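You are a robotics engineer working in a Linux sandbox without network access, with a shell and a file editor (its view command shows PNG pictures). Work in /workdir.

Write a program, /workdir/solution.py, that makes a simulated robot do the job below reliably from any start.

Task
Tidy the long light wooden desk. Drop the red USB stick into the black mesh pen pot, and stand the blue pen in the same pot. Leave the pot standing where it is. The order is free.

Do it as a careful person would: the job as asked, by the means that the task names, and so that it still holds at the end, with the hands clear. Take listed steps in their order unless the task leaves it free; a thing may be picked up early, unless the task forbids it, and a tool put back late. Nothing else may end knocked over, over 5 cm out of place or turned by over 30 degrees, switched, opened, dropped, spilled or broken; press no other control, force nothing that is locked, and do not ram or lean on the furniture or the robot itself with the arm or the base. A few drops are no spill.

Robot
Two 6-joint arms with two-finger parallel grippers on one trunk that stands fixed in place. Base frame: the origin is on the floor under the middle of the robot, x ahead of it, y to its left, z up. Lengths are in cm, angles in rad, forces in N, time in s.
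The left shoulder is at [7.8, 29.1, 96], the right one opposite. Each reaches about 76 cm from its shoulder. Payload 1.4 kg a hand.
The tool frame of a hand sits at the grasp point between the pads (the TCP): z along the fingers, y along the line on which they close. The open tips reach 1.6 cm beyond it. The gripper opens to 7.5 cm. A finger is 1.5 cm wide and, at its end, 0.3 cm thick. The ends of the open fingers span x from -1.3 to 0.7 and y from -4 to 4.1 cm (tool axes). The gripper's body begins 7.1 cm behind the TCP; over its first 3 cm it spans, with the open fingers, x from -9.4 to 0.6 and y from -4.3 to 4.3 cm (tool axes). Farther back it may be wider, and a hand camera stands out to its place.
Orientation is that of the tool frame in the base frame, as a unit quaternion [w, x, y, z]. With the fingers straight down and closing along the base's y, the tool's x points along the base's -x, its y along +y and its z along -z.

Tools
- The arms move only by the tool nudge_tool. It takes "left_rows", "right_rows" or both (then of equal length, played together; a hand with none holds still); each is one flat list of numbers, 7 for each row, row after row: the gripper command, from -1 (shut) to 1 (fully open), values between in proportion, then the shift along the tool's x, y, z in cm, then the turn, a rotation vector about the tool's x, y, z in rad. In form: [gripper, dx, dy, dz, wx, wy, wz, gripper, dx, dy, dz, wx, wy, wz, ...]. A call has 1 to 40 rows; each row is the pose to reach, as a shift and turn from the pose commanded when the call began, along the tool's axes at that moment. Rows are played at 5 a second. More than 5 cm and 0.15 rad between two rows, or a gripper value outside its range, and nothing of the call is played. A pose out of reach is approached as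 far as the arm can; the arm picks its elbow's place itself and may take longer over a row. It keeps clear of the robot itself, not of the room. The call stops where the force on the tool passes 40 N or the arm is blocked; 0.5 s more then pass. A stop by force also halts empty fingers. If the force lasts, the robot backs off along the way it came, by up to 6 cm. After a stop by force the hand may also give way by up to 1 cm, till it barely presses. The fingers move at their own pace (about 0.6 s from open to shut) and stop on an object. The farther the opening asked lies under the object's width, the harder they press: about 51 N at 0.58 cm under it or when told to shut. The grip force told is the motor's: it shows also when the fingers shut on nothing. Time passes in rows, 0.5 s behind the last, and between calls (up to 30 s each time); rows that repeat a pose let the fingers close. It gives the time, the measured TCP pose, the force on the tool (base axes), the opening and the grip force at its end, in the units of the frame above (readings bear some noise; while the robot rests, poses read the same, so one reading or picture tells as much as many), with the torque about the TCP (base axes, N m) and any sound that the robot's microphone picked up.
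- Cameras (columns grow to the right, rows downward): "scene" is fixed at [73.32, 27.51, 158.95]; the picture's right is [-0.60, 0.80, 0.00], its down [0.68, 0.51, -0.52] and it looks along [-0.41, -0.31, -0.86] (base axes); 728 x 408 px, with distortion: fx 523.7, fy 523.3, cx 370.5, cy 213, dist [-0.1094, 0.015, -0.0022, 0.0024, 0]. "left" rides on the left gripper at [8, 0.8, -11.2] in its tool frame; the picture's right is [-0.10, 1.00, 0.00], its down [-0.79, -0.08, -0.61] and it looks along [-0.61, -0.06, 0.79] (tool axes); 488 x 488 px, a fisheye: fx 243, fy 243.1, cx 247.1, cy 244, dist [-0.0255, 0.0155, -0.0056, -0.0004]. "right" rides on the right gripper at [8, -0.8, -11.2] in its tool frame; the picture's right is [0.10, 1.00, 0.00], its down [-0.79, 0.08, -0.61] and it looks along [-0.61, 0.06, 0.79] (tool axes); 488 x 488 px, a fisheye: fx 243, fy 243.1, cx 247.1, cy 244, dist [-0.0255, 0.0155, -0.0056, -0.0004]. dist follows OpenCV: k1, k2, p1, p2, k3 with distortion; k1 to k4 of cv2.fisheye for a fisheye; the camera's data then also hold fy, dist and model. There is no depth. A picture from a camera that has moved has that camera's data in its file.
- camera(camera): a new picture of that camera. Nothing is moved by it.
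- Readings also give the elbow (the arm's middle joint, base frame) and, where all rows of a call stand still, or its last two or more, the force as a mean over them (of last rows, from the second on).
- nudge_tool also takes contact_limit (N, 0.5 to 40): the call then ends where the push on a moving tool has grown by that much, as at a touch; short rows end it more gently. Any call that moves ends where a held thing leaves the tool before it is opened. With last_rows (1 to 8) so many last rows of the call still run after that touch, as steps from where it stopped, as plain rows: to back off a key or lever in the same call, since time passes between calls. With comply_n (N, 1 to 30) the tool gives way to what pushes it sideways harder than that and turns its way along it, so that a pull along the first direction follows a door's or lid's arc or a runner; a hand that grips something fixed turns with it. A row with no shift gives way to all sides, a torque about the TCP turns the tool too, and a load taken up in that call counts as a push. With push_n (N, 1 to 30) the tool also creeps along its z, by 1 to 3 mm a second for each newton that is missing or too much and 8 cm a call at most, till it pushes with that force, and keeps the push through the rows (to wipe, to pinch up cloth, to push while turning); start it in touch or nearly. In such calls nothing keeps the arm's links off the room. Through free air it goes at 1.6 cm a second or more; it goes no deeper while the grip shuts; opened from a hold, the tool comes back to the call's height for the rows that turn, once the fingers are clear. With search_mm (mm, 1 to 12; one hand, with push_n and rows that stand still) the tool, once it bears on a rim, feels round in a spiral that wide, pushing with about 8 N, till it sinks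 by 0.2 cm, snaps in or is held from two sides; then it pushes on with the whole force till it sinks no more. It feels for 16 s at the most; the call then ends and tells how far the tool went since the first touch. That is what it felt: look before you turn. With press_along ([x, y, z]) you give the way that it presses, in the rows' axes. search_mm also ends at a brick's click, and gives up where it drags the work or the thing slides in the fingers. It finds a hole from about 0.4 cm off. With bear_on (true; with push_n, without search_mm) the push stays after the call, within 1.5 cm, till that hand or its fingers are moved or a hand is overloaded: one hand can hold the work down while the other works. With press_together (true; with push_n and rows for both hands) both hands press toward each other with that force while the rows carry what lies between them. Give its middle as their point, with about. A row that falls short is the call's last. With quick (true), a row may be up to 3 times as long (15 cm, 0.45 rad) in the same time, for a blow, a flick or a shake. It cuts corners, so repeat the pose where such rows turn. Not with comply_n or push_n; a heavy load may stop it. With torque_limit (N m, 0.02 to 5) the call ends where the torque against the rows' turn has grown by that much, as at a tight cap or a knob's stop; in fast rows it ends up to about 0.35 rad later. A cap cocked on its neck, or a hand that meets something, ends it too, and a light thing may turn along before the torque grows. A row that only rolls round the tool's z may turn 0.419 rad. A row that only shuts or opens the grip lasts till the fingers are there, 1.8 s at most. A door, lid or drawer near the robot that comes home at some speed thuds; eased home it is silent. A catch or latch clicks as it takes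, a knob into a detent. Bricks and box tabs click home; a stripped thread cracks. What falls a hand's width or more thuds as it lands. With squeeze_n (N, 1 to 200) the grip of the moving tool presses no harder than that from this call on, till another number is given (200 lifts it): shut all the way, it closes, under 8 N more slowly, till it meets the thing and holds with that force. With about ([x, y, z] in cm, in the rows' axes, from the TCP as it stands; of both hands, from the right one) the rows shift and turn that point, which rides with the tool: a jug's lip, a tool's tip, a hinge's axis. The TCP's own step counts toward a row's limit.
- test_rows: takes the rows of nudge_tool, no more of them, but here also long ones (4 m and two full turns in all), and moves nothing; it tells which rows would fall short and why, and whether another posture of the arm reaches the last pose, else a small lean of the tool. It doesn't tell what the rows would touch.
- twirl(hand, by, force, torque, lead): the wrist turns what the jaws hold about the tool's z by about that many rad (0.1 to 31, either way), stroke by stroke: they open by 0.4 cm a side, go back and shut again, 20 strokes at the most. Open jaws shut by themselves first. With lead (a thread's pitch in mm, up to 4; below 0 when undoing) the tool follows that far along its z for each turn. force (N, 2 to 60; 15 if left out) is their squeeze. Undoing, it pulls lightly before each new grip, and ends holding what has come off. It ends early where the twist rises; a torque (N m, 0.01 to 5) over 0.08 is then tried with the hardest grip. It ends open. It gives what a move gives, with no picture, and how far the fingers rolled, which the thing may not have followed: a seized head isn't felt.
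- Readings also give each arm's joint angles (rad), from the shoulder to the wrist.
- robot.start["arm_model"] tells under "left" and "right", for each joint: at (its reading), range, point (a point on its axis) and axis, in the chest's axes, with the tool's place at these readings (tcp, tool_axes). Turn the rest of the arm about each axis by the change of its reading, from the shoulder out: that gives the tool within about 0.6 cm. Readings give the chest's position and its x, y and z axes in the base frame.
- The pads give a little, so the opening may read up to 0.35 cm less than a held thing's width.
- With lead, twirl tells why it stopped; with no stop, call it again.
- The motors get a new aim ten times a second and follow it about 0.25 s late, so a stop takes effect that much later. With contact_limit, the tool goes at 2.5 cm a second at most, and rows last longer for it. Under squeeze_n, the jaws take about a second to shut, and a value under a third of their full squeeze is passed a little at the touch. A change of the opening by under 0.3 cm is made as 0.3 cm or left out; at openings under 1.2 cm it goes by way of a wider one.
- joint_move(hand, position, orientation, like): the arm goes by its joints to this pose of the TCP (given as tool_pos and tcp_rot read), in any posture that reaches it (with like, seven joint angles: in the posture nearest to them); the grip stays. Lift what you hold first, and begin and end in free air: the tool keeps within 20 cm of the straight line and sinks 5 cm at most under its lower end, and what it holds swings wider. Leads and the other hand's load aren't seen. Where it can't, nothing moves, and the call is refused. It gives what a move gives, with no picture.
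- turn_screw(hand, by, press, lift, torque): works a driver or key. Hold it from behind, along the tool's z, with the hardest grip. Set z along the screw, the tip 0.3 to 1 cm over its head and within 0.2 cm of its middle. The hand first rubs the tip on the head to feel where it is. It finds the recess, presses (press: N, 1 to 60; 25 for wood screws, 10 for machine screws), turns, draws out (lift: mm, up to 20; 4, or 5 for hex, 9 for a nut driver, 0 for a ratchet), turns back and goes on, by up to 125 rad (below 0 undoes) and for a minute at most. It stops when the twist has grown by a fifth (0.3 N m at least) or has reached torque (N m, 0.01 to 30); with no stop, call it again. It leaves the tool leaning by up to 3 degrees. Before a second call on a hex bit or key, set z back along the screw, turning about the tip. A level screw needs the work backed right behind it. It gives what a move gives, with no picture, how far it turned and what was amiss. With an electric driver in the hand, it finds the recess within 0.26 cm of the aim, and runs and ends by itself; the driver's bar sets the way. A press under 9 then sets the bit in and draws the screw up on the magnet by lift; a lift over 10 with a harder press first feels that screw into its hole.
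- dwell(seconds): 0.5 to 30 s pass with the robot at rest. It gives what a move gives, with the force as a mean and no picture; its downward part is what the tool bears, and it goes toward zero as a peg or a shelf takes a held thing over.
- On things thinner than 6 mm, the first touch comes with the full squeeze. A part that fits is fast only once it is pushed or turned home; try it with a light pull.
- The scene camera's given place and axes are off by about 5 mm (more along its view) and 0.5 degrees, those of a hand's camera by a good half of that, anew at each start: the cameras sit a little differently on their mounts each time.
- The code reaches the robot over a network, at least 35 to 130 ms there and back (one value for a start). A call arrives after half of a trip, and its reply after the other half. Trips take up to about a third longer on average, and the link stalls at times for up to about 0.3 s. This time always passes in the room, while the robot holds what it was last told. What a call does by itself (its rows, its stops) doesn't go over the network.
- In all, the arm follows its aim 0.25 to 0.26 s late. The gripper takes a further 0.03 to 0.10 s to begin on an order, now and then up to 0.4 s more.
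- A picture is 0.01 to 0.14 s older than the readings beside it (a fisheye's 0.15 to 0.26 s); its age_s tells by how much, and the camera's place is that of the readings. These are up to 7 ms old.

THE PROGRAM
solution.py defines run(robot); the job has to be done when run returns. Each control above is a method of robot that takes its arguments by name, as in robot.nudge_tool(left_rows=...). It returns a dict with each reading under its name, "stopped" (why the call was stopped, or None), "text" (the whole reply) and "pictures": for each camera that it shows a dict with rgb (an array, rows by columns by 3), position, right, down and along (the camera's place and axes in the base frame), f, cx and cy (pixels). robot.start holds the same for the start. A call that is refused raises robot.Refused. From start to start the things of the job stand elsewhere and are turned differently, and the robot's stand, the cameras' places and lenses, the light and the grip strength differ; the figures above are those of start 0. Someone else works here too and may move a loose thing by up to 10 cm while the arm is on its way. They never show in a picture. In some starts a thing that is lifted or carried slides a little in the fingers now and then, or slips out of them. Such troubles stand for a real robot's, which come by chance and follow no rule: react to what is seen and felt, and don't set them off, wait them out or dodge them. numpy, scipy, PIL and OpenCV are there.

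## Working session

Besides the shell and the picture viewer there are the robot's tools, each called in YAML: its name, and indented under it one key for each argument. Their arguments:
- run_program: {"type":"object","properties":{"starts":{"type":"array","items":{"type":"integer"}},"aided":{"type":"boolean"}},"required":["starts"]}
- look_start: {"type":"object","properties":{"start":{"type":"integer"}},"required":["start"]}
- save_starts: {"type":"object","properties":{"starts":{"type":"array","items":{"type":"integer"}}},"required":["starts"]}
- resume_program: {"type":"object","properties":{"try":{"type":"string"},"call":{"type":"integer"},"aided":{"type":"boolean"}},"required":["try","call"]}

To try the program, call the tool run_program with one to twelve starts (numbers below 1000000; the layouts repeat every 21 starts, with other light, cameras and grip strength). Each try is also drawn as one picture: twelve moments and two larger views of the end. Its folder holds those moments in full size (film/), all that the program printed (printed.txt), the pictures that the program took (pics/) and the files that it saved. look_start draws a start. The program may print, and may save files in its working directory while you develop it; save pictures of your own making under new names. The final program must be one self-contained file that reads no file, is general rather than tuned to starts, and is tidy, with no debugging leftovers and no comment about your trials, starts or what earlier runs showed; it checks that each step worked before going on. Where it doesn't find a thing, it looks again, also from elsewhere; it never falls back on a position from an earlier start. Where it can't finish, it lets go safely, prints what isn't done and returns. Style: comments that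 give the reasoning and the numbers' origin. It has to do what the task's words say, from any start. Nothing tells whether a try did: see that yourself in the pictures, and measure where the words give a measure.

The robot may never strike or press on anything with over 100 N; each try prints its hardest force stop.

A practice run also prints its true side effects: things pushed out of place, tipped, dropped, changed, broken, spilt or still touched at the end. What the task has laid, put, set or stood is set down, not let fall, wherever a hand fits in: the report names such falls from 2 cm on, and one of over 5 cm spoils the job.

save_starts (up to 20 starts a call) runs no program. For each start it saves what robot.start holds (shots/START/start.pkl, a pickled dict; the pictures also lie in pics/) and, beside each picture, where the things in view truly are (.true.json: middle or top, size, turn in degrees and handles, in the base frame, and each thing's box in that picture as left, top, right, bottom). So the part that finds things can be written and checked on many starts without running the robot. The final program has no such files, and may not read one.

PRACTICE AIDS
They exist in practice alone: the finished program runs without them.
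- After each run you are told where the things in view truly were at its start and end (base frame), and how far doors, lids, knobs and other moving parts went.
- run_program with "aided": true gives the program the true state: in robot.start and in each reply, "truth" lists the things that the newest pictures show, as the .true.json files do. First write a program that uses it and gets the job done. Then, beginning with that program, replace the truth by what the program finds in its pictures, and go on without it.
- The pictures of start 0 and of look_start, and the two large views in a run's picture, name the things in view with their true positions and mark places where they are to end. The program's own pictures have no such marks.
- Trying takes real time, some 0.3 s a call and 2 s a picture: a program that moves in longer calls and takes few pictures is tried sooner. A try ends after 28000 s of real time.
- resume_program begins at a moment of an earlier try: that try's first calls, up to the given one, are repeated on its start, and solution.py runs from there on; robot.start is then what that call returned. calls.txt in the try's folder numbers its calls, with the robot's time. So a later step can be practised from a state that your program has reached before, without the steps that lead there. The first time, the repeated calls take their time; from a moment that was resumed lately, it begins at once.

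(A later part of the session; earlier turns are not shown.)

```bash
cd /workdir/dev && ls && wc -l p*.py final.py && cat p0_head.py p1_vision.py
```

```text
aided_job.py
base.py
build.sh
cast.pkl
cast2.pkl
data.py
err.py
final.py
geo.py
harness.py
inject1.py
inject2.py
inject3.py
lib.py
margins.py
moved_a.txt
moves.py
none.pkl
none_b.txt
old
p0_head.py
p1_vision.py
p2_arm.py
p3_plan.py
p4_move.py
p5_job.py
sheet.py
t_411.py
t_cast.py
t_cast2.py
t_cast3.py
t_cast4.py
t_desk.py
t_drift.py
t_hand.py
t_in.py
t_lying.py
t_map.py
t_moved.py
t_new.py
t_none.py
t_part.py
t_plan.py
t_pot.py
t_pot2.py
t_pot3.py
t_pot4.py
t_prof.py
t_refind.py
t_rel.py
t_rel2.py
t_slide.py
t_touch.py
t_tv.py
t_wood.py
trace.py
tri.py
vis.py
   122 p0_head.py
   272 p1_vision.py
   182 p2_arm.py
   214 p3_plan.py
   188 p4_move.py
   275 p5_job.py
  1253 final.py
  2506 total
"""Put the red USB stick into the mesh pen pot and stand the blue pen in it.

Both things are handled alike: find them in the pictures, plan a grip and a way into the pot
that the arm can reach with room to spare, steer the last centimetres by the hand's own camera,
and look afterwards whether it worked. The stick goes first, so that no pen juts out of the pot
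while a hand works over it. Units: cm and rad, base frame, unless said otherwise.
"""
from dataclasses import dataclass, replace
from itertools import chain, product

import cv2
import numpy as np
from scipy import ndimage
from scipy.spatial.transform import Rotation

UP = np.array([0.0, 0.0, 1.0])
HANDS = ("left", "right")
CAMERAS = ("scene", *HANDS)
FULL_OPENING, USUAL_OPENING = 7.5, 3.0

# Sizes of the furniture and the things. Where they stand is found anew in the pictures.
DESK_Z = 70.0
LYING_Z = DESK_Z + 0.5  # the middle of the stick or the pen on the desk
POT_RADIUS, POT_HEIGHT, POT_DEPTH = 4.0, 9.8, 9.4
RIM_Z = DESK_Z + POT_HEIGHT


@dataclass(frozen=True)
class Kind:
    """A long thing that lies flat on the desk."""
    name: str
    length: float
    width: float
    marks: tuple  # from the middle: where its colour begins and ends, and its plug or grip ends


USB = Kind("USB stick", 5.8, 1.8, (-2.9, 1.6, 2.9))
PEN = Kind("pen", 14.2, 1.0, (-6.2, 2.0, 5.4))


@dataclass
class Lying:
    """Where such a thing lies; the axis points to the stick's plug or the pen's point."""
    kind: Kind
    centre: np.ndarray
    axis: np.ndarray

    @property
    def points(self):
        return self.centre + np.outer(np.linspace(-0.5, 0.5, 15) * self.kind.length, self.axis)


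@dataclass
class Held:
    """Such a thing in the tool frame; lead points to the end that goes into the pot first."""
    kind: Kind
    centre: np.ndarray
    lead: np.ndarray
    sense: int  # +1 if that end is the plug or the point, else -1
    swing: float  # its angle between the pads, from the tool's x toward z

    @property
    def end(self):
        return self.centre + self.lead * self.kind.length / 2

    @property
    def points(self):
        return self.centre + np.outer(np.linspace(-0.5, 0.5, 7) * self.kind.length, self.lead)

    @property
    def endwise(self):
        """Whether it is held by its two ends."""
        return abs(self.lead[1]) > 0.7


class Setback(Exception):
    """A step did not work; the job can go on from a fresh look."""


def unit(v):
    return v / np.maximum(np.linalg.norm(v, axis=-1, keepdims=True), 1e-9)


def dot(a, b):
    return np.sum(a * b, axis=-1)


def apart(a, b):
    """Level distance."""
    return np.linalg.norm((a - b)[..., :2], axis=-1)


def heading(angle):
    """Level unit vector(s) at that angle from the base's x."""
    return np.stack([np.cos(angle), np.sin(angle), np.zeros_like(angle)], axis=-1)


def turned(axis, angle):
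    """Rotation matrix (or matrices) about the named coordinate axis."""
    angle = np.asarray(angle, float)
    return Rotation.from_euler(axis, angle.reshape(-1, 1)).as_matrix().reshape(*angle.shape, 3, 3)


def tool_axes(azimuth, pitch, side=0.0):
    """Fingers down with the tool's x along the azimuth, then swung toward that x by pitch and
    about the azimuth's line by side. A positive pitch raises the camera and lowers the body."""
    return turned("z", azimuth) @ turned("x", np.pi + np.asarray(side)) @ turned("y", pitch)


def to_base(pos, axes, points):
    """Tool-frame points in the base frame, for one pose or many."""
    return pos[..., None, :] + points @ np.swapaxes(axes, -1, -2)


def grid(*values):
    """All combinations of the values, as one flat array for each."""
    return [g.ravel() for g in np.meshgrid(*values, indexing="ij")]


def all_round(step):
    """Angles round the circle, step degrees apart."""
    return np.radians(np.arange(0, 360, step))


# ------------------------------------------------------------------ seeing

CELL = 0.3  # of the desk's map, which covers all that the arms reach
TOP_X, TOP_Y = np.meshgrid(np.arange(0, 100, CELL), np.arange(-70, 70, CELL), indexing="ij")
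TOP = np.stack([TOP_X, TOP_Y, np.full_like(TOP_X, LYING_Z)], axis=-1)
RING = heading(all_round(9))


def ramp(value, low, high):
    return np.clip((value - low) / (high - low), 0, 1)


def log_tone(picture):
    return np.log(cv2.GaussianBlur(np.float32(picture["rgb"]), (0, 0), 0.8) + 5)


def wood_tone(picture):
    """The desk's tone in a picture that shows a tenth of it at least. Whatever the colour cast, the
    wood is the yellowest large surface: its log ratio of green to blue lies 0.2 over that of grey."""
    tone = log_tone(picture).reshape(-1, 3)
    lit = tone[tone[:, 1] > np.percentile(tone[:, 1], 90) - 1.1]  # dark pixels are mostly grain
    yellow = lit[:, 1] - lit[:, 2]
    return np.median(lit[yellow > np.percentile(yellow, 95) - 0.12], axis=0)


class View:
    """A picture with its camera. Colours are taken as log ratios to the desk's wood, which
    removes the camera's own brightness and colour cast."""

    def __init__(self, picture, wood):
        self.position = np.array(picture["position"], float)
        self.axes = np.column_stack([picture[name] for name in ("right", "down", "along")])
        self.focal = np.array([picture["f"], picture["fy"]])
        self.middle = np.array([picture["cx"], picture["cy"]])
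        self.dist, self.fisheye = picture["dist"], picture["model"] == "fisheye"
        tone = log_tone(picture) - wood
        r, g, b = np.moveaxis(tone, -1, 0)
        surely_wood = (abs(r - b) < 0.1) & (abs(r - g) < 0.07) & (g > -0.7)
        if surely_wood.any():  # the exposure changes from picture to picture
            r, g, b = np.moveaxis(tone - np.median(tone[surely_wood], axis=0), -1, 0)
        self.light = (r + g + b) / 3
        self.wood = np.float32((abs(r - b) < 0.16) & (abs(r - g) < 0.1) & (self.light > -0.7))
        # Red is about 0.9 redder than wood, blue 1.0 bluer. Both are dark in the other channels,
        # which tells them from the pink box and the bluish floor.
        self.colour = {USB: ramp(r - g, 0.25, 0.65) * ramp(-g, 0.1, 0.4),
                       PEN: ramp(b - r, 0.35, 0.8) * ramp(-r, 0.15, 0.5)}
        # The pen's grip is black; the plug mirrors the room and is only known to differ from wood.
        nearby = cv2.GaussianBlur(self.light * self.wood, (0, 0), 12) / (
            cv2.GaussianBlur(self.wood, (0, 0), 12) + 1e-3)
        odd = np.maximum(ramp(abs(self.light - nearby), 0.15, 0.5), ramp(abs(b - r), 0.1, 0.3))
        self.tail = {USB: odd * (1 - self.colour[USB]),
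                     PEN: ramp(-self.light, 0.3, 0.7) * (1 - self.colour[PEN])}

    def project(self, points):
        """Pixels (column, row) of these points; -1 for those outside the lens's field."""
        x, y, z = np.moveaxis((points - self.position) @ self.axes, -1, 0)
        off_axis = np.hypot(x, y) + 1e-9
        angle = np.arctan2(off_axis, z)
        k = self.dist
        if self.fisheye:
            gain = angle * np.polyval([k[3], k[2], k[1], k[0], 1], angle ** 2) / off_axis
            u, v = x * gain, y * gain
        else:
            x, y = x / np.maximum(z, 1), y / np.maximum(z, 1)
            square = x * x + y * y
            gain = np.polyval([k[4], k[1], k[0], 1], square)
            u = x * gain + 2 * k[2] * x * y + k[3] * (square + 2 * x * x)
            v = y * gain + 2 * k[3] * x * y + k[2] * (square + 2 * y * y)
        pixels = np.stack([u, v], axis=-1) * self.focal + self.middle
        return np.where(angle[..., None] < (1.12 if self.fisheye else 0.8), pixels, -1.0)

    def sample(self, image, points, outside=0.0):
        """The image's values where these points show."""
        column, row = np.moveaxis(self.project(points), -1, 0)
        return ndimage.map_coordinates(image, [row, column], order=1, cval=outside)


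def climb(match, candidates, step):
    """The best match near the candidates: keep the best few, scatter new ones about them and
    narrow the scatter. Returns its parameters and its score."""
    noise = np.random.default_rng(0)
    for narrowing in 0.75 ** np.arange(10):
        best = candidates[np.argsort(-match(candidates))[:25]]
        near = np.repeat(best, 16, axis=0)
        candidates = np.vstack([best, near + narrowing * step * noise.normal(size=near.shape)])
    scores = match(candidates)
    return candidates[np.argmax(scores)], scores.max()


def pot_match(view, poses):
    """How well pots in these poses (rim centre, tilt along x and y) match, from 0 to 3: the shares
    of the rim that show as a dark band, of the walls as an outline, and of the foot as a dark disc."""
    centre = poses[:, None, :3]
    up = unit(np.column_stack([poses[:, 3:], np.ones(len(poses))]))[:, None]
    outward = RING - up * dot(RING, up)[..., None]

    def circle(drop, radius):
        points = centre - drop * up + radius * outward
        return points, unit(np.cross(points - view.position, np.cross(up, outward)))

    def light(points, across, *offsets):
        return [view.sample(view.light, points + d * across, np.nan) for d in offsets]

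    def share(contrast, full):
        return np.nan_to_num(np.tanh(np.maximum(contrast, 0) / full)).mean(axis=1)

    inner, band, outer = light(*circle(0.35, POT_RADIUS - 0.1), -0.65, 0, 0.65)  # it is 0.7 cm high
    rim = share(np.minimum(inner, outer) - band, 0.4)

    sight = centre - view.position
    sight -= up * dot(sight, up)[..., None]
    sine = np.minimum(POT_RADIUS / np.linalg.norm(sight, axis=-1, keepdims=True), 1)
    sides = np.repeat([-1, 1], 12)[:, None] * np.cross(up, unit(sight))
    grazed = np.sqrt(1 - sine ** 2) * sides - sine * unit(sight)
    drops = np.tile(np.linspace(0.3, 8.5, 12), 2)[:, None]
    inner, outer = light(centre - drops * up + (POT_RADIUS - 0.1) * grazed, grazed, -0.2, 0.3)
    walls = share(outer - inner, 0.4)

    edge, across = circle(POT_HEIGHT - 0.25, POT_RADIUS)
    inner, outer = light(edge, across, -0.4, 0.4)
    foot = share((outer - inner) * ramp(-inner, 0.4, 0.7), 0.45)
    on_desk = ramp(view.sample(view.wood, edge + 1.5 * across).mean(axis=1), 0, 0.15)
    return rim + walls + foot * on_desk


POT_SEEN = 1.5  # half of the full match; other dark things imitate one of its three parts at most


def find_pot(view):
    """The rim's centre, searched for all over the desk, or None."""
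    x, y = grid(np.arange(10, 85.0), np.arange(-55, 55.0))
    poses = np.column_stack([x, y, np.tile([RIM_Z, 0, 0], (len(x), 1))])
    best, score = climb(lambda p: pot_match(view, p), poses, np.array([0.5, 0.5, 0, 0, 0]))
    return best[:3] if score > POT_SEEN else None


def fit_pot(view, guess, spread=5.0, least=POT_SEEN):
    """The rim's centre as a hand's camera shows it near the guess, or None. The hand's readings
    are off by some degrees, so height and tilt are fitted too, held lightly to the guess. The
    usual spread also finds a pot that has been moved by 10 cm."""
    scale = np.array([spread, spread, min(spread, 1.5), 0.06, 0.06])
    start = np.array([*guess, 0, 0])

    def match(poses):
        return pot_match(view, poses) - 0.01 * np.sum(((poses - start) / scale) ** 2, axis=1)

    poses = start + scale * np.random.default_rng(0).normal(size=(12000, 5))
    best, score = climb(match, poses, np.array([0.5, 0.5, 0.5, 0.04, 0.04]))
    return best[:3] if score > least else None


def thing_match(view, kind, centres, axes):
    """Up to 1, how well sticks or pens in these places match: their colour on the body and not
    round it, then the plug or grip, which also tells which way they point."""
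    def mean(image, begin, end, *offsets):
        along = np.linspace(begin, end, int(3 * (end - begin)) + 3)[:, None]
        points = centres[:, None] + along * axes[:, None]
        across = unit(np.cross(axes[:, None], points - view.position))
        return np.mean([view.sample(image, points + side * d * across).mean(axis=1)
                        for d in offsets for side in (-1, 1)], axis=0)

    begin, end, tail_end = kind.marks
    colour, tail, half = view.colour[kind], view.tail[kind], kind.width / 2
    body = (mean(colour, begin, end, 0.2 * half, 0.7 * half)
            - 0.7 * mean(colour, begin, end, half + 0.2, half + 0.8)
            - 0.35 * (mean(colour, begin - 1.5, begin, 0.2) + mean(colour, end, end + 1.5, 0.2)))
    ending = mean(tail, tail_end - 1.2, tail_end, 0.25) - mean(tail, tail_end, tail_end + 1.2, 0.3)
    return 0.8 * body + 0.2 * ending


# The least match that counts. Blur or the pot's mesh thin the colour of a thing to about half.
THING_CLEAR, THING_FAINT = 0.45, 0.3


def find_lying(view, kind):
    """The thing lying flat on the desk, or None. The search starts from the narrow patches of its
    colour that have some wood round them, in the picture laid flat."""
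    narrow = ndimage.white_tophat(view.sample(view.colour[kind], TOP), 11) > 0.4  # under 3.3 cm
    on_desk = ndimage.uniform_filter(view.sample(view.wood, TOP), 33) > 0.15  # within 5 cm
    seeds = TOP[narrow & on_desk]
    if not len(seeds):
        return None
    seeds = seeds[::len(seeds) // 150 + 1]
    index, angle = grid(np.arange(len(seeds)), all_round(10))

    def placed(poses):
        axes = heading(poses[..., 3])
        return poses[..., :3] - axes * np.mean(kind.marks[:2]), axes

    best, score = climb(lambda poses: thing_match(view, kind, *placed(poses)),
                        np.column_stack([seeds[index], angle]), np.array([0.5, 0.5, 0, 0.1]))
    close = np.linalg.norm(best[:3] - view.position) < 45
    return Lying(kind, *placed(best)) if score > (THING_CLEAR if close else THING_FAINT) else None


def pen_in_hand(view, pose, held):
    """The held pen as the hand's camera shows it now, or None. It may have slid along itself or
    swung about the pads; sideways only the camera's mounting leaves it some play."""
    pos, axes = pose
    reach = dot(held.centre, held.lead)
    pads = held.centre - held.lead * reach
    usual, most = np.array([[0.7, 0.06, 0.3, 0.04], [2.5, 0.8, 0.5, 0.1]])

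    def placed(changes):
        slide, swing, side, skew = changes.T
        lead = turned("z", skew) @ turned("y", swing) @ held.lead
        return pads + (reach + slide)[:, None] * lead + np.outer(side, [0, 1, 0]), lead

    def match(changes):
        centre, lead = placed(changes)
        return (thing_match(view, PEN, pos + centre @ axes.T, held.sense * lead @ axes.T)
                - 0.01 * np.log1p((changes / usual) ** 2).sum(axis=1))

    best, score = climb(match, most * np.random.default_rng(0).uniform(-1, 1, (6000, 4)), 0.15 * most)
    (centre,), (lead,) = placed(best[None])
    swing = np.arctan2(lead[2], lead[0])
    return Held(PEN, centre, lead, held.sense, swing) if score > THING_CLEAR else None


def seen_in_pot(view, kind, rim):
    """Whether the thing shows inside the pot that has this rim: the stick as red on the floor,
    the pen as standing on the floor (or on the stick) and leaning on the rim."""
    floor = rim - POT_DEPTH * UP
    if kind is USB:
        x, y = grid(*[np.arange(-3.6, 3.7, 0.2)] * 2)
        spots = floor + np.column_stack([x, y, np.full(len(x), 0.7)])
        red = view.sample(view.colour[USB], spots[np.hypot(x, y) < POT_RADIUS - 0.3])
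        return red.sum() * 0.2 ** 2 > 1.0  # cm2; seen on edge through the mesh it shows twice that

    def match(stands):
        foot_angle, top_angle, height, sense = stands.T
        foot = floor + 3.2 * heading(foot_angle) + np.outer(np.clip(height, 0, 2), UP)
        rising = unit(rim + 3.2 * heading(top_angle) - foot)
        return thing_match(view, PEN, foot + rising * PEN.length / 2, sense[:, None] * rising)

    stands = np.column_stack(grid(all_round(10), all_round(10), [0.2, 1.2], [1, -1]))
    return climb(match, stands, np.array([0.1, 0.1, 0.3, 0]))[1] > THING_FAINT


class Desk:
    """Where the pictures have shown bare wood, kept as level distances from each cell.

    Large gaps in the wood, and all that lies behind it as seen from the robot, are clutter of
    unknown height. So are the bays between them that a 40 cm disc does not fit into: a screen
    overhangs its foot, and the hands' cameras see the wood beneath it."""

    def __init__(self, views, pot):
        def distance_to(cells):
            return ndimage.distance_transform_edt(~cells) * CELL

        wood, specks = apart(TOP, pot) < POT_RADIUS + 2, np.zeros(TOP_X.shape, bool)
        for view in views:
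            # A hand's misread tilt shifts far things too much for a map.
            near = np.linalg.norm(TOP - view.position, axis=-1) < (70 if view.fisheye else np.inf)
            shown = near & (view.sample(view.wood, TOP) > 0.5)
            wood |= shown
            if not view.fisheye:  # small things vanish when the views are joined
                specks |= ndimage.binary_opening(ndimage.binary_closing(shown, iterations=6) & ~shown)
        labels = ndimage.label(ndimage.binary_opening(wood, iterations=3))[0]
        wood = labels == np.argmax(np.bincount(labels.ravel(), weights=labels.ravel() > 0))
        gaps = np.maximum.accumulate(wood, axis=0) & ~wood & (TOP_X > 20)  # the beam hides the rest
        cores = distance_to(~gaps) > 2.5  # of gaps over 5 cm wide
        self.to_clutter = 20.0 - distance_to(distance_to(cores) > 20.0 + 2.5)  # below 0 inside it
        self.to_edge = distance_to(~ndimage.binary_fill_holes(wood))
        self.to_speck = distance_to(specks | ~wood)

    @staticmethod
    def read(field, points):
        cells = np.moveaxis(points[..., :2] - TOP[0, 0, :2], -1, 0) / CELL
        return ndimage.map_coordinates(field, cells, order=0, mode="nearest")
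```

```bash
cd /workdir/dev && cat p2_arm.py p3_plan.py
```

```text
# ------------------------------------------------------------------ the arms' geometry

class Linkage:
    """Closed-form kinematics of one arm, sized from the robot's own arm model.

    The arm turns about the vertical, bends three times in that plane, then yaws and rolls at the
    wrist. Its angles are kept as (turn, shoulder, elbow, wrist pitch, yaw, roll), each measured
    from the straight link before it.
    """

    def __init__(self, model, chest):
        moving = [i for i, (low, high) in enumerate(model["range"]) if high > low]
        point = np.array(model["point"])[moving] + chest
        axis = np.array(model["axis"])[moving]
        pos, axes = np.array(model["tcp"]) + chest, np.array(model["tool_axes"]).T
        wrist = point[4] + axis[4] * dot(point[5] - point[4], axis[4])  # where yaw and roll cross
        self.foot = np.array([point[0, 0], point[0, 1], point[1, 2]])
        self.offset = np.linalg.norm(point[1] - self.foot)
        self.lengths = np.linalg.norm(np.diff([*point[1:4], wrist], axis=0), axis=1)
        self.wrist_in_tool = (wrist - pos) @ axes
        angles = self.inverse(pos, axes)
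        across = np.cross(UP, heading(angles[0]))
        own_axis = [UP, across, across, across, -heading(angles[0]), axes[:, 2]]
        sense = np.sign(dot(axis, np.array(own_axis)))
        travel = np.array(model["range"])[moving] - np.array(model["at"])[moving, None]
        self.low, self.high = np.sort(angles[:, None] + sense[:, None] * travel, axis=1).T

    def inverse(self, pos, axes):
        """Angles of the elbow-up posture; NaN where the pose is out of reach."""
        upper, fore, hand = self.lengths
        wrist = pos + axes @ self.wrist_in_tool - self.foot
        turn = np.arctan2(wrist[..., 1], wrist[..., 0])
        out = heading(turn)
        x, z = axes[..., 0], axes[..., 2]
        yaw = np.arcsin(np.clip(dot(z, np.cross(UP, out)), -1, 1))
        pitch = np.arctan2(dot(z, out), z[..., 2]) % (2 * np.pi)
        unrolled = np.cos(pitch)[..., None] * out - np.sin(pitch)[..., None] * UP
        roll = np.arctan2(dot(x, np.cross(z, unrolled)), dot(x, unrolled))
        r = dot(wrist, out) - self.offset - hand * np.sin(pitch)
        h = wrist[..., 2] - hand * np.cos(pitch)
        with np.errstate(invalid="ignore"):
            elbow = np.arccos((r * r + h * h - upper ** 2 - fore ** 2) / (2 * upper * fore))
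        shoulder = np.arctan2(r, h) - np.arctan2(fore * np.sin(elbow), upper + fore * np.cos(elbow))
        return np.stack([turn, shoulder, elbow, pitch - shoulder - elbow, yaw, roll], axis=-1)

    def forward(self, angles):
        """Tool position and axes, and the places of shoulder, elbow, wrist joint and yaw motor."""
        out = heading(angles[..., 0])
        pitch = np.cumsum(angles[..., 1:4], axis=-1)[..., None]
        along = np.sin(pitch) * out[..., None, :] + np.cos(pitch) * UP
        shoulder = self.foot + self.offset * out
        ends = shoulder[..., None, :] + np.cumsum(along * self.lengths[:, None], axis=-2)
        elbow, joint, wrist = np.moveaxis(ends, -2, 0)
        yaw, roll = angles[..., 4, None], angles[..., 5, None]
        across = np.cross(UP, out)
        unrolled = np.cross(across, along[..., 2, :])
        z = np.cos(yaw) * along[..., 2, :] + np.sin(yaw) * across
        x = np.cos(roll) * unrolled + np.sin(roll) * np.cross(z, unrolled)
        axes = np.stack([x, np.cross(z, x), z], axis=-1)
        motor = wrist - 6.5 * unrolled  # it stands out along the yaw axis, opposite the camera
        return wrist - axes @ self.wrist_in_tool, axes, (shoulder, elbow, joint, motor)

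    def slack(self, angles):
        """Distance to the nearest joint stop or to the straight elbow; -1 if out of reach."""
        room = np.minimum(angles - self.low, self.high - angles).min(axis=-1)
        return np.nan_to_num(np.minimum(room, 0.5 * (angles[..., 2] - 0.15)), nan=-1.0)

    def spheres(self, angles, opening=USUAL_OPENING):
        """Centres of the spheres that stand for hand and arm, in the order of RADII."""
        pos, axes, (shoulder, elbow, joint, motor) = self.forward(angles)
        links = [motor, joint, (2 * joint + elbow) / 3, (joint + 2 * elbow) / 3, elbow,
                 (2 * elbow + shoulder) / 3, (elbow + 2 * shoulder) / 3, shoulder, shoulder - 6 * UP]
        hand = HAND[:, :3] + np.multiply.outer(opening, SPREAD)
        return np.concatenate([to_base(pos, axes, hand), np.stack(links, axis=-2)], axis=-2)


def hand_spheres():
    """Spheres (x, y, z, radius; tool frame) round the shut hand, from its data and its pictures:
    each finger is a wedge, straight on the camera's side, that thickens from 0.3 to 2.4 cm."""
    fingers = []
    for t in np.linspace(0, 1, 7):
        radius = 0.25 + 1.0 * t
        for y in (radius, -radius):
            fingers.append([0.7 - 0.6 * radius, y, 1.35 - 7.0 * t, radius])
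            fingers.append([-0.8 - 7.5 * t, y, 1.35 - 7.3 * t, radius])
    body = [[x, y, -8.5, 2.0] for x in (-7.8, -4.4, -1.0) for y in (-3.2, 0, 3.2)]
    motors = [[-4.35, 0, z, 3.2] for z in (-12, -15.5, -19)]
    camera = [[8.7, 0, -12, 2.4], [4.5, 0, -12, 1.4], [1.5, 0, -12, 1.4]]
    return np.array(fingers + body + motors + camera)


HAND = hand_spheres()
RADII = np.concatenate([HAND[:, 3], [4.0, 4.5, 4.0, 4.0, 5.0, 4.0, 4.0, 5.0, 4.5]])
FINGERS = np.arange(len(RADII)) < 28
SPREAD = np.outer(np.sign(HAND[:, 1]) * FINGERS[:len(HAND)], [0, 0.5, 0])  # for each cm of opening
OUTBOARD = np.arange(len(RADII)) < len(HAND) + 4  # all that lies beyond the elbow


def box_distance(points, low, high):
    beyond = np.maximum(np.array(low) - points, points - np.array(high))
    return np.linalg.norm(np.maximum(beyond, 0), axis=-1) + np.minimum(beyond.max(axis=-1), 0)


def trunk_distance(points):
    """To the robot's own stand: the beam that carries the arms, its column and the mast."""
    beam = box_distance(points, (-7, -43, 80), (16.5, 43, 86.5))
    column = box_distance(points, (-7, -7, 0), (7, 7, 80))
    return np.minimum(np.minimum(beam, column), np.hypot(points[..., 0], points[..., 1]) - 3)


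def pot_distance(points, pot, hollow=False):
    """To the pot as a solid cylinder, or to its 0.3 cm wall alone."""
    radial = apart(points, pot) - POT_RADIUS
    if hollow:
        radial = np.maximum(radial, -radial - 0.3)
    above = points[..., 2] - RIM_Z
    return (np.hypot(np.maximum(radial, 0), np.maximum(above, 0))
            + np.minimum(np.maximum(radial, above), 0))


FORBIDDEN = 100.0


def shortfall(have, want, least):
    """Cost of a margin: 0 from want on, 1 at least, and FORBIDDEN below that."""
    return (np.maximum(want - have, 0) / (want - least)) ** 2 + FORBIDDEN * (have < least)


@dataclass
class Surroundings:
    """Rates postures of one arm by their room to all that it must not touch."""
    linkage: Linkage
    other_arm: np.ndarray  # its spheres
    pot: np.ndarray  # None, like the desk, until it has been found
    desk: Desk
    bad_postures: list  # in which something went wrong; others are preferred from then on

    def cost(self, angles, load=None, at_pot=False, opening=USUAL_OPENING):
        """load: tool-frame points of a carried thing. at_pot: the fingers may enter the pot.

        The wanted margins cover the arm's lag and its 2 to 6 degrees of misreading."""
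        angles = np.atleast_2d(angles)
        slack = self.linkage.slack(angles)
        total = shortfall(slack, 0.25, 0.04) + FORBIDDEN * (slack < 0)
        ok = slack >= 0
        if not ok.any():
            return total
        every = self.linkage.spheres(angles[ok], np.broadcast_to(opening, ok.shape)[ok])
        spheres, radii, fingers = every[:, OUTBOARD], RADII[OUTBOARD], FINGERS[OUTBOARD]

        def least(distance, part=slice(None)):
            return (distance - radii)[:, part].min(axis=1)

        def gap(points, sizes):
            return (np.linalg.norm(spheres[:, :, None] - points, axis=-1) - sizes).min(axis=2)

        cost = shortfall(least(spheres[..., 2] - DESK_Z, ~fingers), 3.5, 1.3)
        cost += shortfall(least(trunk_distance(spheres)), 3.5, 0.8)
        cost += shortfall(least(gap(self.other_arm[~FINGERS], RADII[~FINGERS]), ~fingers), 8.0, 3.0)
        own = gap(every[:, None, -4:], RADII[-4:])  # the upper arm and shoulder
        cost += shortfall(least(own, slice(len(HAND))), 3.0, 0.5)
        if self.desk is not None:
            to_pot = pot_distance(spheres, self.pot, hollow=at_pot)
            cost += shortfall(least(to_pot, ~fingers), 3.0, 0.9)
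            cost += shortfall(least(to_pot, fingers), *((1.2, 0.4) if at_pot else (2.5, 0.6)))
            # The clutter's outline is rough, so it warns early but never forbids.
            to_clutter = least(Desk.read(self.desk.to_clutter, spheres))
            cost += (np.clip(7.0 - to_clutter, 0, 9.0) / 3.0) ** 2
        if load is not None:
            carried = to_base(*self.linkage.forward(angles[ok])[:2], load)
            cost += shortfall(trunk_distance(carried).min(axis=1), 4.0, 1.5)
            cost += shortfall(pot_distance(carried, self.pot).min(axis=1), 2.5, 1.0)
        for bad in self.bad_postures:
            cost += np.exp(-np.sum((angles[ok] - bad) ** 2, axis=1) / 0.4 ** 2)
        total[ok] += cost
        return total

    def worst(self, positions, axes, **options):
        """For each candidate the highest cost among its positions, all with the same axes."""
        return np.max([self.cost(self.linkage.inverse(p, axes), **options) for p in positions], axis=0)


# ------------------------------------------------------------------ planning

HIGH, LOW = 12.0, 2.5  # heights over the grip from which the hand looks; HIGH clears the pot's rim
PITCHES = np.radians(np.arange(-45, 21, 5))  # beyond 20 degrees the gripper's body meets the desk
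CAMERA_IN_TOOL = np.array([8.0, 0.0, -11.2])
TIP_CORNERS = np.array([[x, y, 1.6] for x in (-0.9, 0.7) for y in (-0.9, 0.9)])


@dataclass
class Grip:
    """A way to take a lying thing (or arrays of such ways), told so that it can follow a better
    sighting of the thing.

    The stick is held by its red body. The pen is held near one end, so that the other can reach
    the pot's floor with the fingers still over the rim: just behind the 1.7 cm metal point or
    the 0.9 cm button. Its long part lies on the camera's side, where the fingers are flat."""
    lead: np.ndarray  # roughly the way along the thing that the tool's x points
    pitch: float = 0.0
    side: float = 0.0
    skew: float = 0.0  # about the vertical; by a right angle, the stick is taken by its ends
    slide: float = 0.0  # from the usual place to hold, along lead

    @property
    def endwise(self):
        return np.abs(self.skew) > np.radians(45)

    @property
    def turn(self):
        """By how much the closing fingers turn the thing."""
        return np.where(self.endwise, 0.0, self.skew)

    def sense(self, lying):
        return np.sign(dot(self.lead, lying.axis))

    def span(self, kind):
        return np.where(self.endwise, kind.length, kind.width)

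    def opening(self, kind):
        """1.1 cm a side for aiming errors, and what a skew takes from fingers that reach 2.2 cm back."""
        taken = self.span(kind) / np.cos(self.turn) + 2 * 2.2 * np.abs(np.tan(self.turn))
        return np.minimum(taken + 2 * 1.1, FULL_OPENING)

    def pose(self, lying):
        """The pose in which the fingertips rest on the desk, either side of the place to hold."""
        sense = self.sense(lying)
        lead = sense[..., None] * lying.axis
        if lying.kind is PEN:  # being turned pushes it outward, so it is then held farther in
            along = (self.slide + np.where(sense > 0, 2.2, 2.5) - PEN.length / 2) * np.cos(self.turn)
        else:
            along = np.where(self.endwise, 0.0, -0.5 * sense)
        spot = lying.centre + lead * along[..., None]
        axes = tool_axes(np.arctan2(lead[..., 1], lead[..., 0]) + self.skew, self.pitch, self.side)
        height = DESK_Z - to_base(np.zeros(3), axes, TIP_CORNERS)[..., 2].min(axis=-1)
        fingers = axes[..., 2]
        return spot + fingers * ((height - LYING_Z) / fingers[..., 2])[..., None], axes

    def held(self, lying):
        (pos, axes), sense = replace(self, skew=self.skew - self.turn).pose(lying), self.sense(lying)
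        return Held(lying.kind, (lying.centre - pos) @ axes, sense * lying.axis @ axes, sense, self.pitch)


def descent_cost(room, pos, axes, opening=USUAL_OPENING):
    return room.worst([pos + height * UP for height in (0, LOW, HIGH / 2, HIGH)], axes, opening=opening)


def grip_cost(room, grip, lying):
    """Of coming down and closing. Skewed fingers swing the thing round as they close, and a pen's
    far end then strikes hard enough to knock the pot away. So it must not swing toward the pot to
    within 3 cm of it, even if it overshoots by half."""
    pos, axes = grip.pose(lying)
    from_pads = lying.points - pos[..., None, :]
    gaps = [pot_distance(to_base(pos, turned("z", share * grip.turn), from_pads), room.pot).min(axis=-1)
            for share in (0, 0.5, 1, 1.5)]
    strikes = np.min(gaps, axis=0) < np.minimum(gaps[0] - 0.1, 3.0)
    return descent_cost(room, pos, axes, grip.opening(lying.kind)) + FORBIDDEN * strikes


def plan_lift(room, pos, axes, held):
    """Where the lift ends: straight above, or a little aside if the thing would brush the rim."""
    aside = np.vstack([np.zeros(3), 2.5 * heading(all_round(30))])
    ways = aside + HIGH * UP
    cost = room.worst([pos + share * ways for share in (0.7, 0.85, 1)], axes, load=held.points)
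    return pos + ways[np.argmin(cost + 0.3 * aside.any(axis=1))]


def way_in(held, rim, axes):
    """TCP positions with these axes: over the pot, part way in, and where to let go."""
    lead = axes @ held.lead
    if held.kind is PEN:
        def end_at(depth):
            """The pen's end that deep, with the part that is in the pot centred in it."""
            return rim + 0.5 * depth * (lead / -lead[..., 2:] - UP) - axes @ held.end

        return rim + 3.0 * UP - axes @ held.end, end_at(4.0), end_at(POT_DEPTH - 0.4)
    # The stick is let go in the mouth, where it cannot miss and the fingers are still clear.
    level = rim - axes @ held.centre
    hang = np.abs(lead[..., 2:]) * USB.length / 2
    return [level + height * UP for height in (hang + 4, hang + 2, np.maximum(hang - 1, 0.3))]


def pot_look(held, rim, axes):
    """The pose before the way in from which the hand's camera sees the whole pot. Its view is free
    from 20 degrees short of the fingers' direction to 20 beyond, so the hand stands back until
    the pot's middle is well inside that, with the fingers 65 degrees from the vertical at most."""
    tilt = np.arccos(np.clip(-axes[..., 2, 2], -1, 1))
    capped = np.minimum(tilt, np.radians(65))
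    axes = axes @ turned("y", tilt - capped)
    pos = way_in(held, rim, axes)[0] + (3.0 if held.kind is USB else 0.0) * UP
    backward = unit(np.cross(UP, axes[..., 1]))
    camera = pos + axes @ CAMERA_IN_TOOL - (rim - POT_HEIGHT / 2 * UP)
    least, most = (camera[..., 2] * np.tan(capped + np.radians(sight)) - dot(camera, backward)
                   for sight in (-10, 5))
    return pos + backward * np.clip(0, least, most)[..., None], axes


def plan_drop(room, held):
    """The best tool axes with which to bring the held thing into the pot, and their cost."""
    if held.kind is PEN:
        # Leaning, the pen is let go near the way it will rest and the hand need not lie so flat;
        # 15 degrees still leave 2 cm to the wall at floor and rim.
        azimuth, lean = grid(all_round(15), np.radians([5, 10, 15, 20]))
        pitch = held.swing + lean - np.pi / 2
        liking = ((lean - np.radians(15)) / np.radians(20)) ** 2
    else:
        # The steeper the stick hangs, the more room it has in the mouth.
        azimuth, pitch = grid(all_round(15), np.radians(np.arange(-50, 1, 10)))
        liking = 0.5 * np.cos(held.swing - pitch) ** 2 + (pitch + np.radians(30)) ** 2
    axes = tool_axes(azimuth, pitch)
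    look, look_axes = pot_look(held, room.pot, axes)
    over, part, last = way_in(held, room.pot, axes)
    cost = liking + room.worst([part, last], axes, at_pot=True) + np.maximum(
        room.worst([look], look_axes, load=held.points), room.worst([over], axes, load=held.points))
    # An unbent wrist is read most truly.
    cost += 0.15 * np.nan_to_num(room.linkage.inverse(last, axes)[:, 4:] ** 2).sum(axis=1)
    best = np.argmin(cost)
    return axes[best], cost[best] + FORBIDDEN * held.endwise  # lying across, it barely fits the mouth


def plan_grip(rooms, lying):
    """The hand and its cheapest grip. One from which the thing has no way into the pot still
    serves to lay it down in a handier place, and is rated as such a detour."""
    detour = 4.0
    sides, skews, slides = np.arange(-24, 25, 6), [0, -20, 20, -40, 40], [0.0]
    if lying.kind is PEN:
        slides += [4.8, 9.6]  # its middle and its other end
    else:
        skews += [-90, 90]
    sense, *ways = grid([1, -1], PITCHES, np.radians(sides), np.radians(skews), slides)
    every = Grip(np.outer(sense, lying.axis), *ways)
    # Upright fingers get the most pad on a thing 1 cm high; tilted sideways by 18 degrees or more,
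    # the upper one barely reaches past its middle, and at the far end of a stick it misses. For the
    # pen a little pitch is worth its price: the hand lies that much less flat at the pot.
    liked = np.radians(10 if lying.kind is PEN else 0)
    liking = (((every.pitch - liked) / np.radians(30)) ** 2
              + np.interp(abs(every.side), np.radians([0, 6, 12, 18, 24]), [0, 0.2, 0.8, 3.5, 7.0])
              + np.interp(abs(every.skew), np.radians([0, 20, 40, 90]), [0, 1.8, 5.0, 3.0])
              + FORBIDDEN * (every.endwise & (every.side != 0)))
    choices = []
    for hand, room in rooms.items():
        cost = liking + grip_cost(room, every, lying)
        for pitch, slide in product(PITCHES, slides):  # the way in depends on these alone
            i = np.argmin(np.where((every.pitch == pitch) & (every.slide == slide), cost, np.inf))
            if cost[i] < FORBIDDEN:
                grip = Grip(every.lead[i], *(way[i] for way in ways))
                onward = detour if slide else min(plan_drop(room, grip.held(lying))[1], detour)
                choices.append((cost[i] + onward, hand, grip))
    if not choices:
        raise Setback("no hand has room to take it")
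    return min(choices, key=lambda choice: choice[0])[1:]


def plan_lay_down(rooms, hand, held):
    """The pose in which this hand lays its load on bare wood, handy for the hand that has the
    best way into the pot."""
    x, y, angle = grid(np.arange(20, 61.0, 4), np.arange(-32, 33.0, 4), all_round(30))
    places = Lying(held.kind, np.column_stack([x, y, np.full(len(x), LYING_Z)]), heading(angle))
    room = rooms[hand]
    pos, axes = Grip(held.sense * places.axis, np.clip(held.swing, PITCHES[0], PITCHES[-1])).pose(places)
    covered = to_base(pos, axes, held.points)
    to_speck, to_edge, to_clutter = (Desk.read(field, covered).min(axis=1) for field in (
        room.desk.to_speck, room.desk.to_edge, room.desk.to_clutter))
    to_trunk = trunk_distance(covered + 12.0 * UP).min(axis=1)  # at the beam's height
    # With 15 cm all round, it can still be taken if someone moves it by 10 cm.
    cost = (descent_cost(room, pos, axes) + shortfall(to_speck, 5.0, 2.5)
            + shortfall(pot_distance(covered, room.pot).min(axis=1), 10.0, 3.0)
            + (np.maximum(15.0 - np.minimum(np.minimum(to_edge, to_clutter), to_trunk), 0) / 7.0) ** 2)
    anywhere = Lying(held.kind, places.centre[0], places.axis[0])
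    taker = min(rooms.values(), key=lambda each: plan_drop(each, Grip(anywhere.axis).held(anywhere))[1])
    laid = Lying(held.kind, covered.mean(axis=1), places.axis)
    retake = [descent_cost(taker, *Grip(way * laid.axis).pose(laid)) for way in (1, -1)]
    cost += np.minimum(np.min(retake, axis=0), 10.0)  # out of its reach, a second detour will do
    best = np.argmin(cost)
    if cost[best] >= FORBIDDEN:
        raise Setback("there is no room to lay it down")
    return pos[best], axes[best]


def plan_look(room, spot):
    """Arm angles for a close look at the spot, and their cost. It is put 22 cm ahead of the
    fingers: they do not hide it there, and they stay above a pen that stands in the pot."""
    azimuth, pitch = grid(all_round(30), np.radians([-30, -15, 0, 15]))
    axes = tool_axes(azimuth, pitch)
    angles = room.linkage.inverse(spot - 22.0 * axes[..., 2], axes)
    cost = room.cost(angles) + 0.15 * np.nan_to_num(angles[:, 4:] ** 2).sum(axis=1)
    return angles[np.argmin(cost)], cost.min()


def resting(hand):
    """Arm angles for resting: folded back in front of its shoulder, well over the desk and out of
    the other arm's way, with the camera toward the middle of the desk."""
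    inward = -1 if hand == "left" else 1
    return np.array([0.05 * inward, -0.3, 1.8, 1.3, 0.2 * inward, -0.3 * inward])
```

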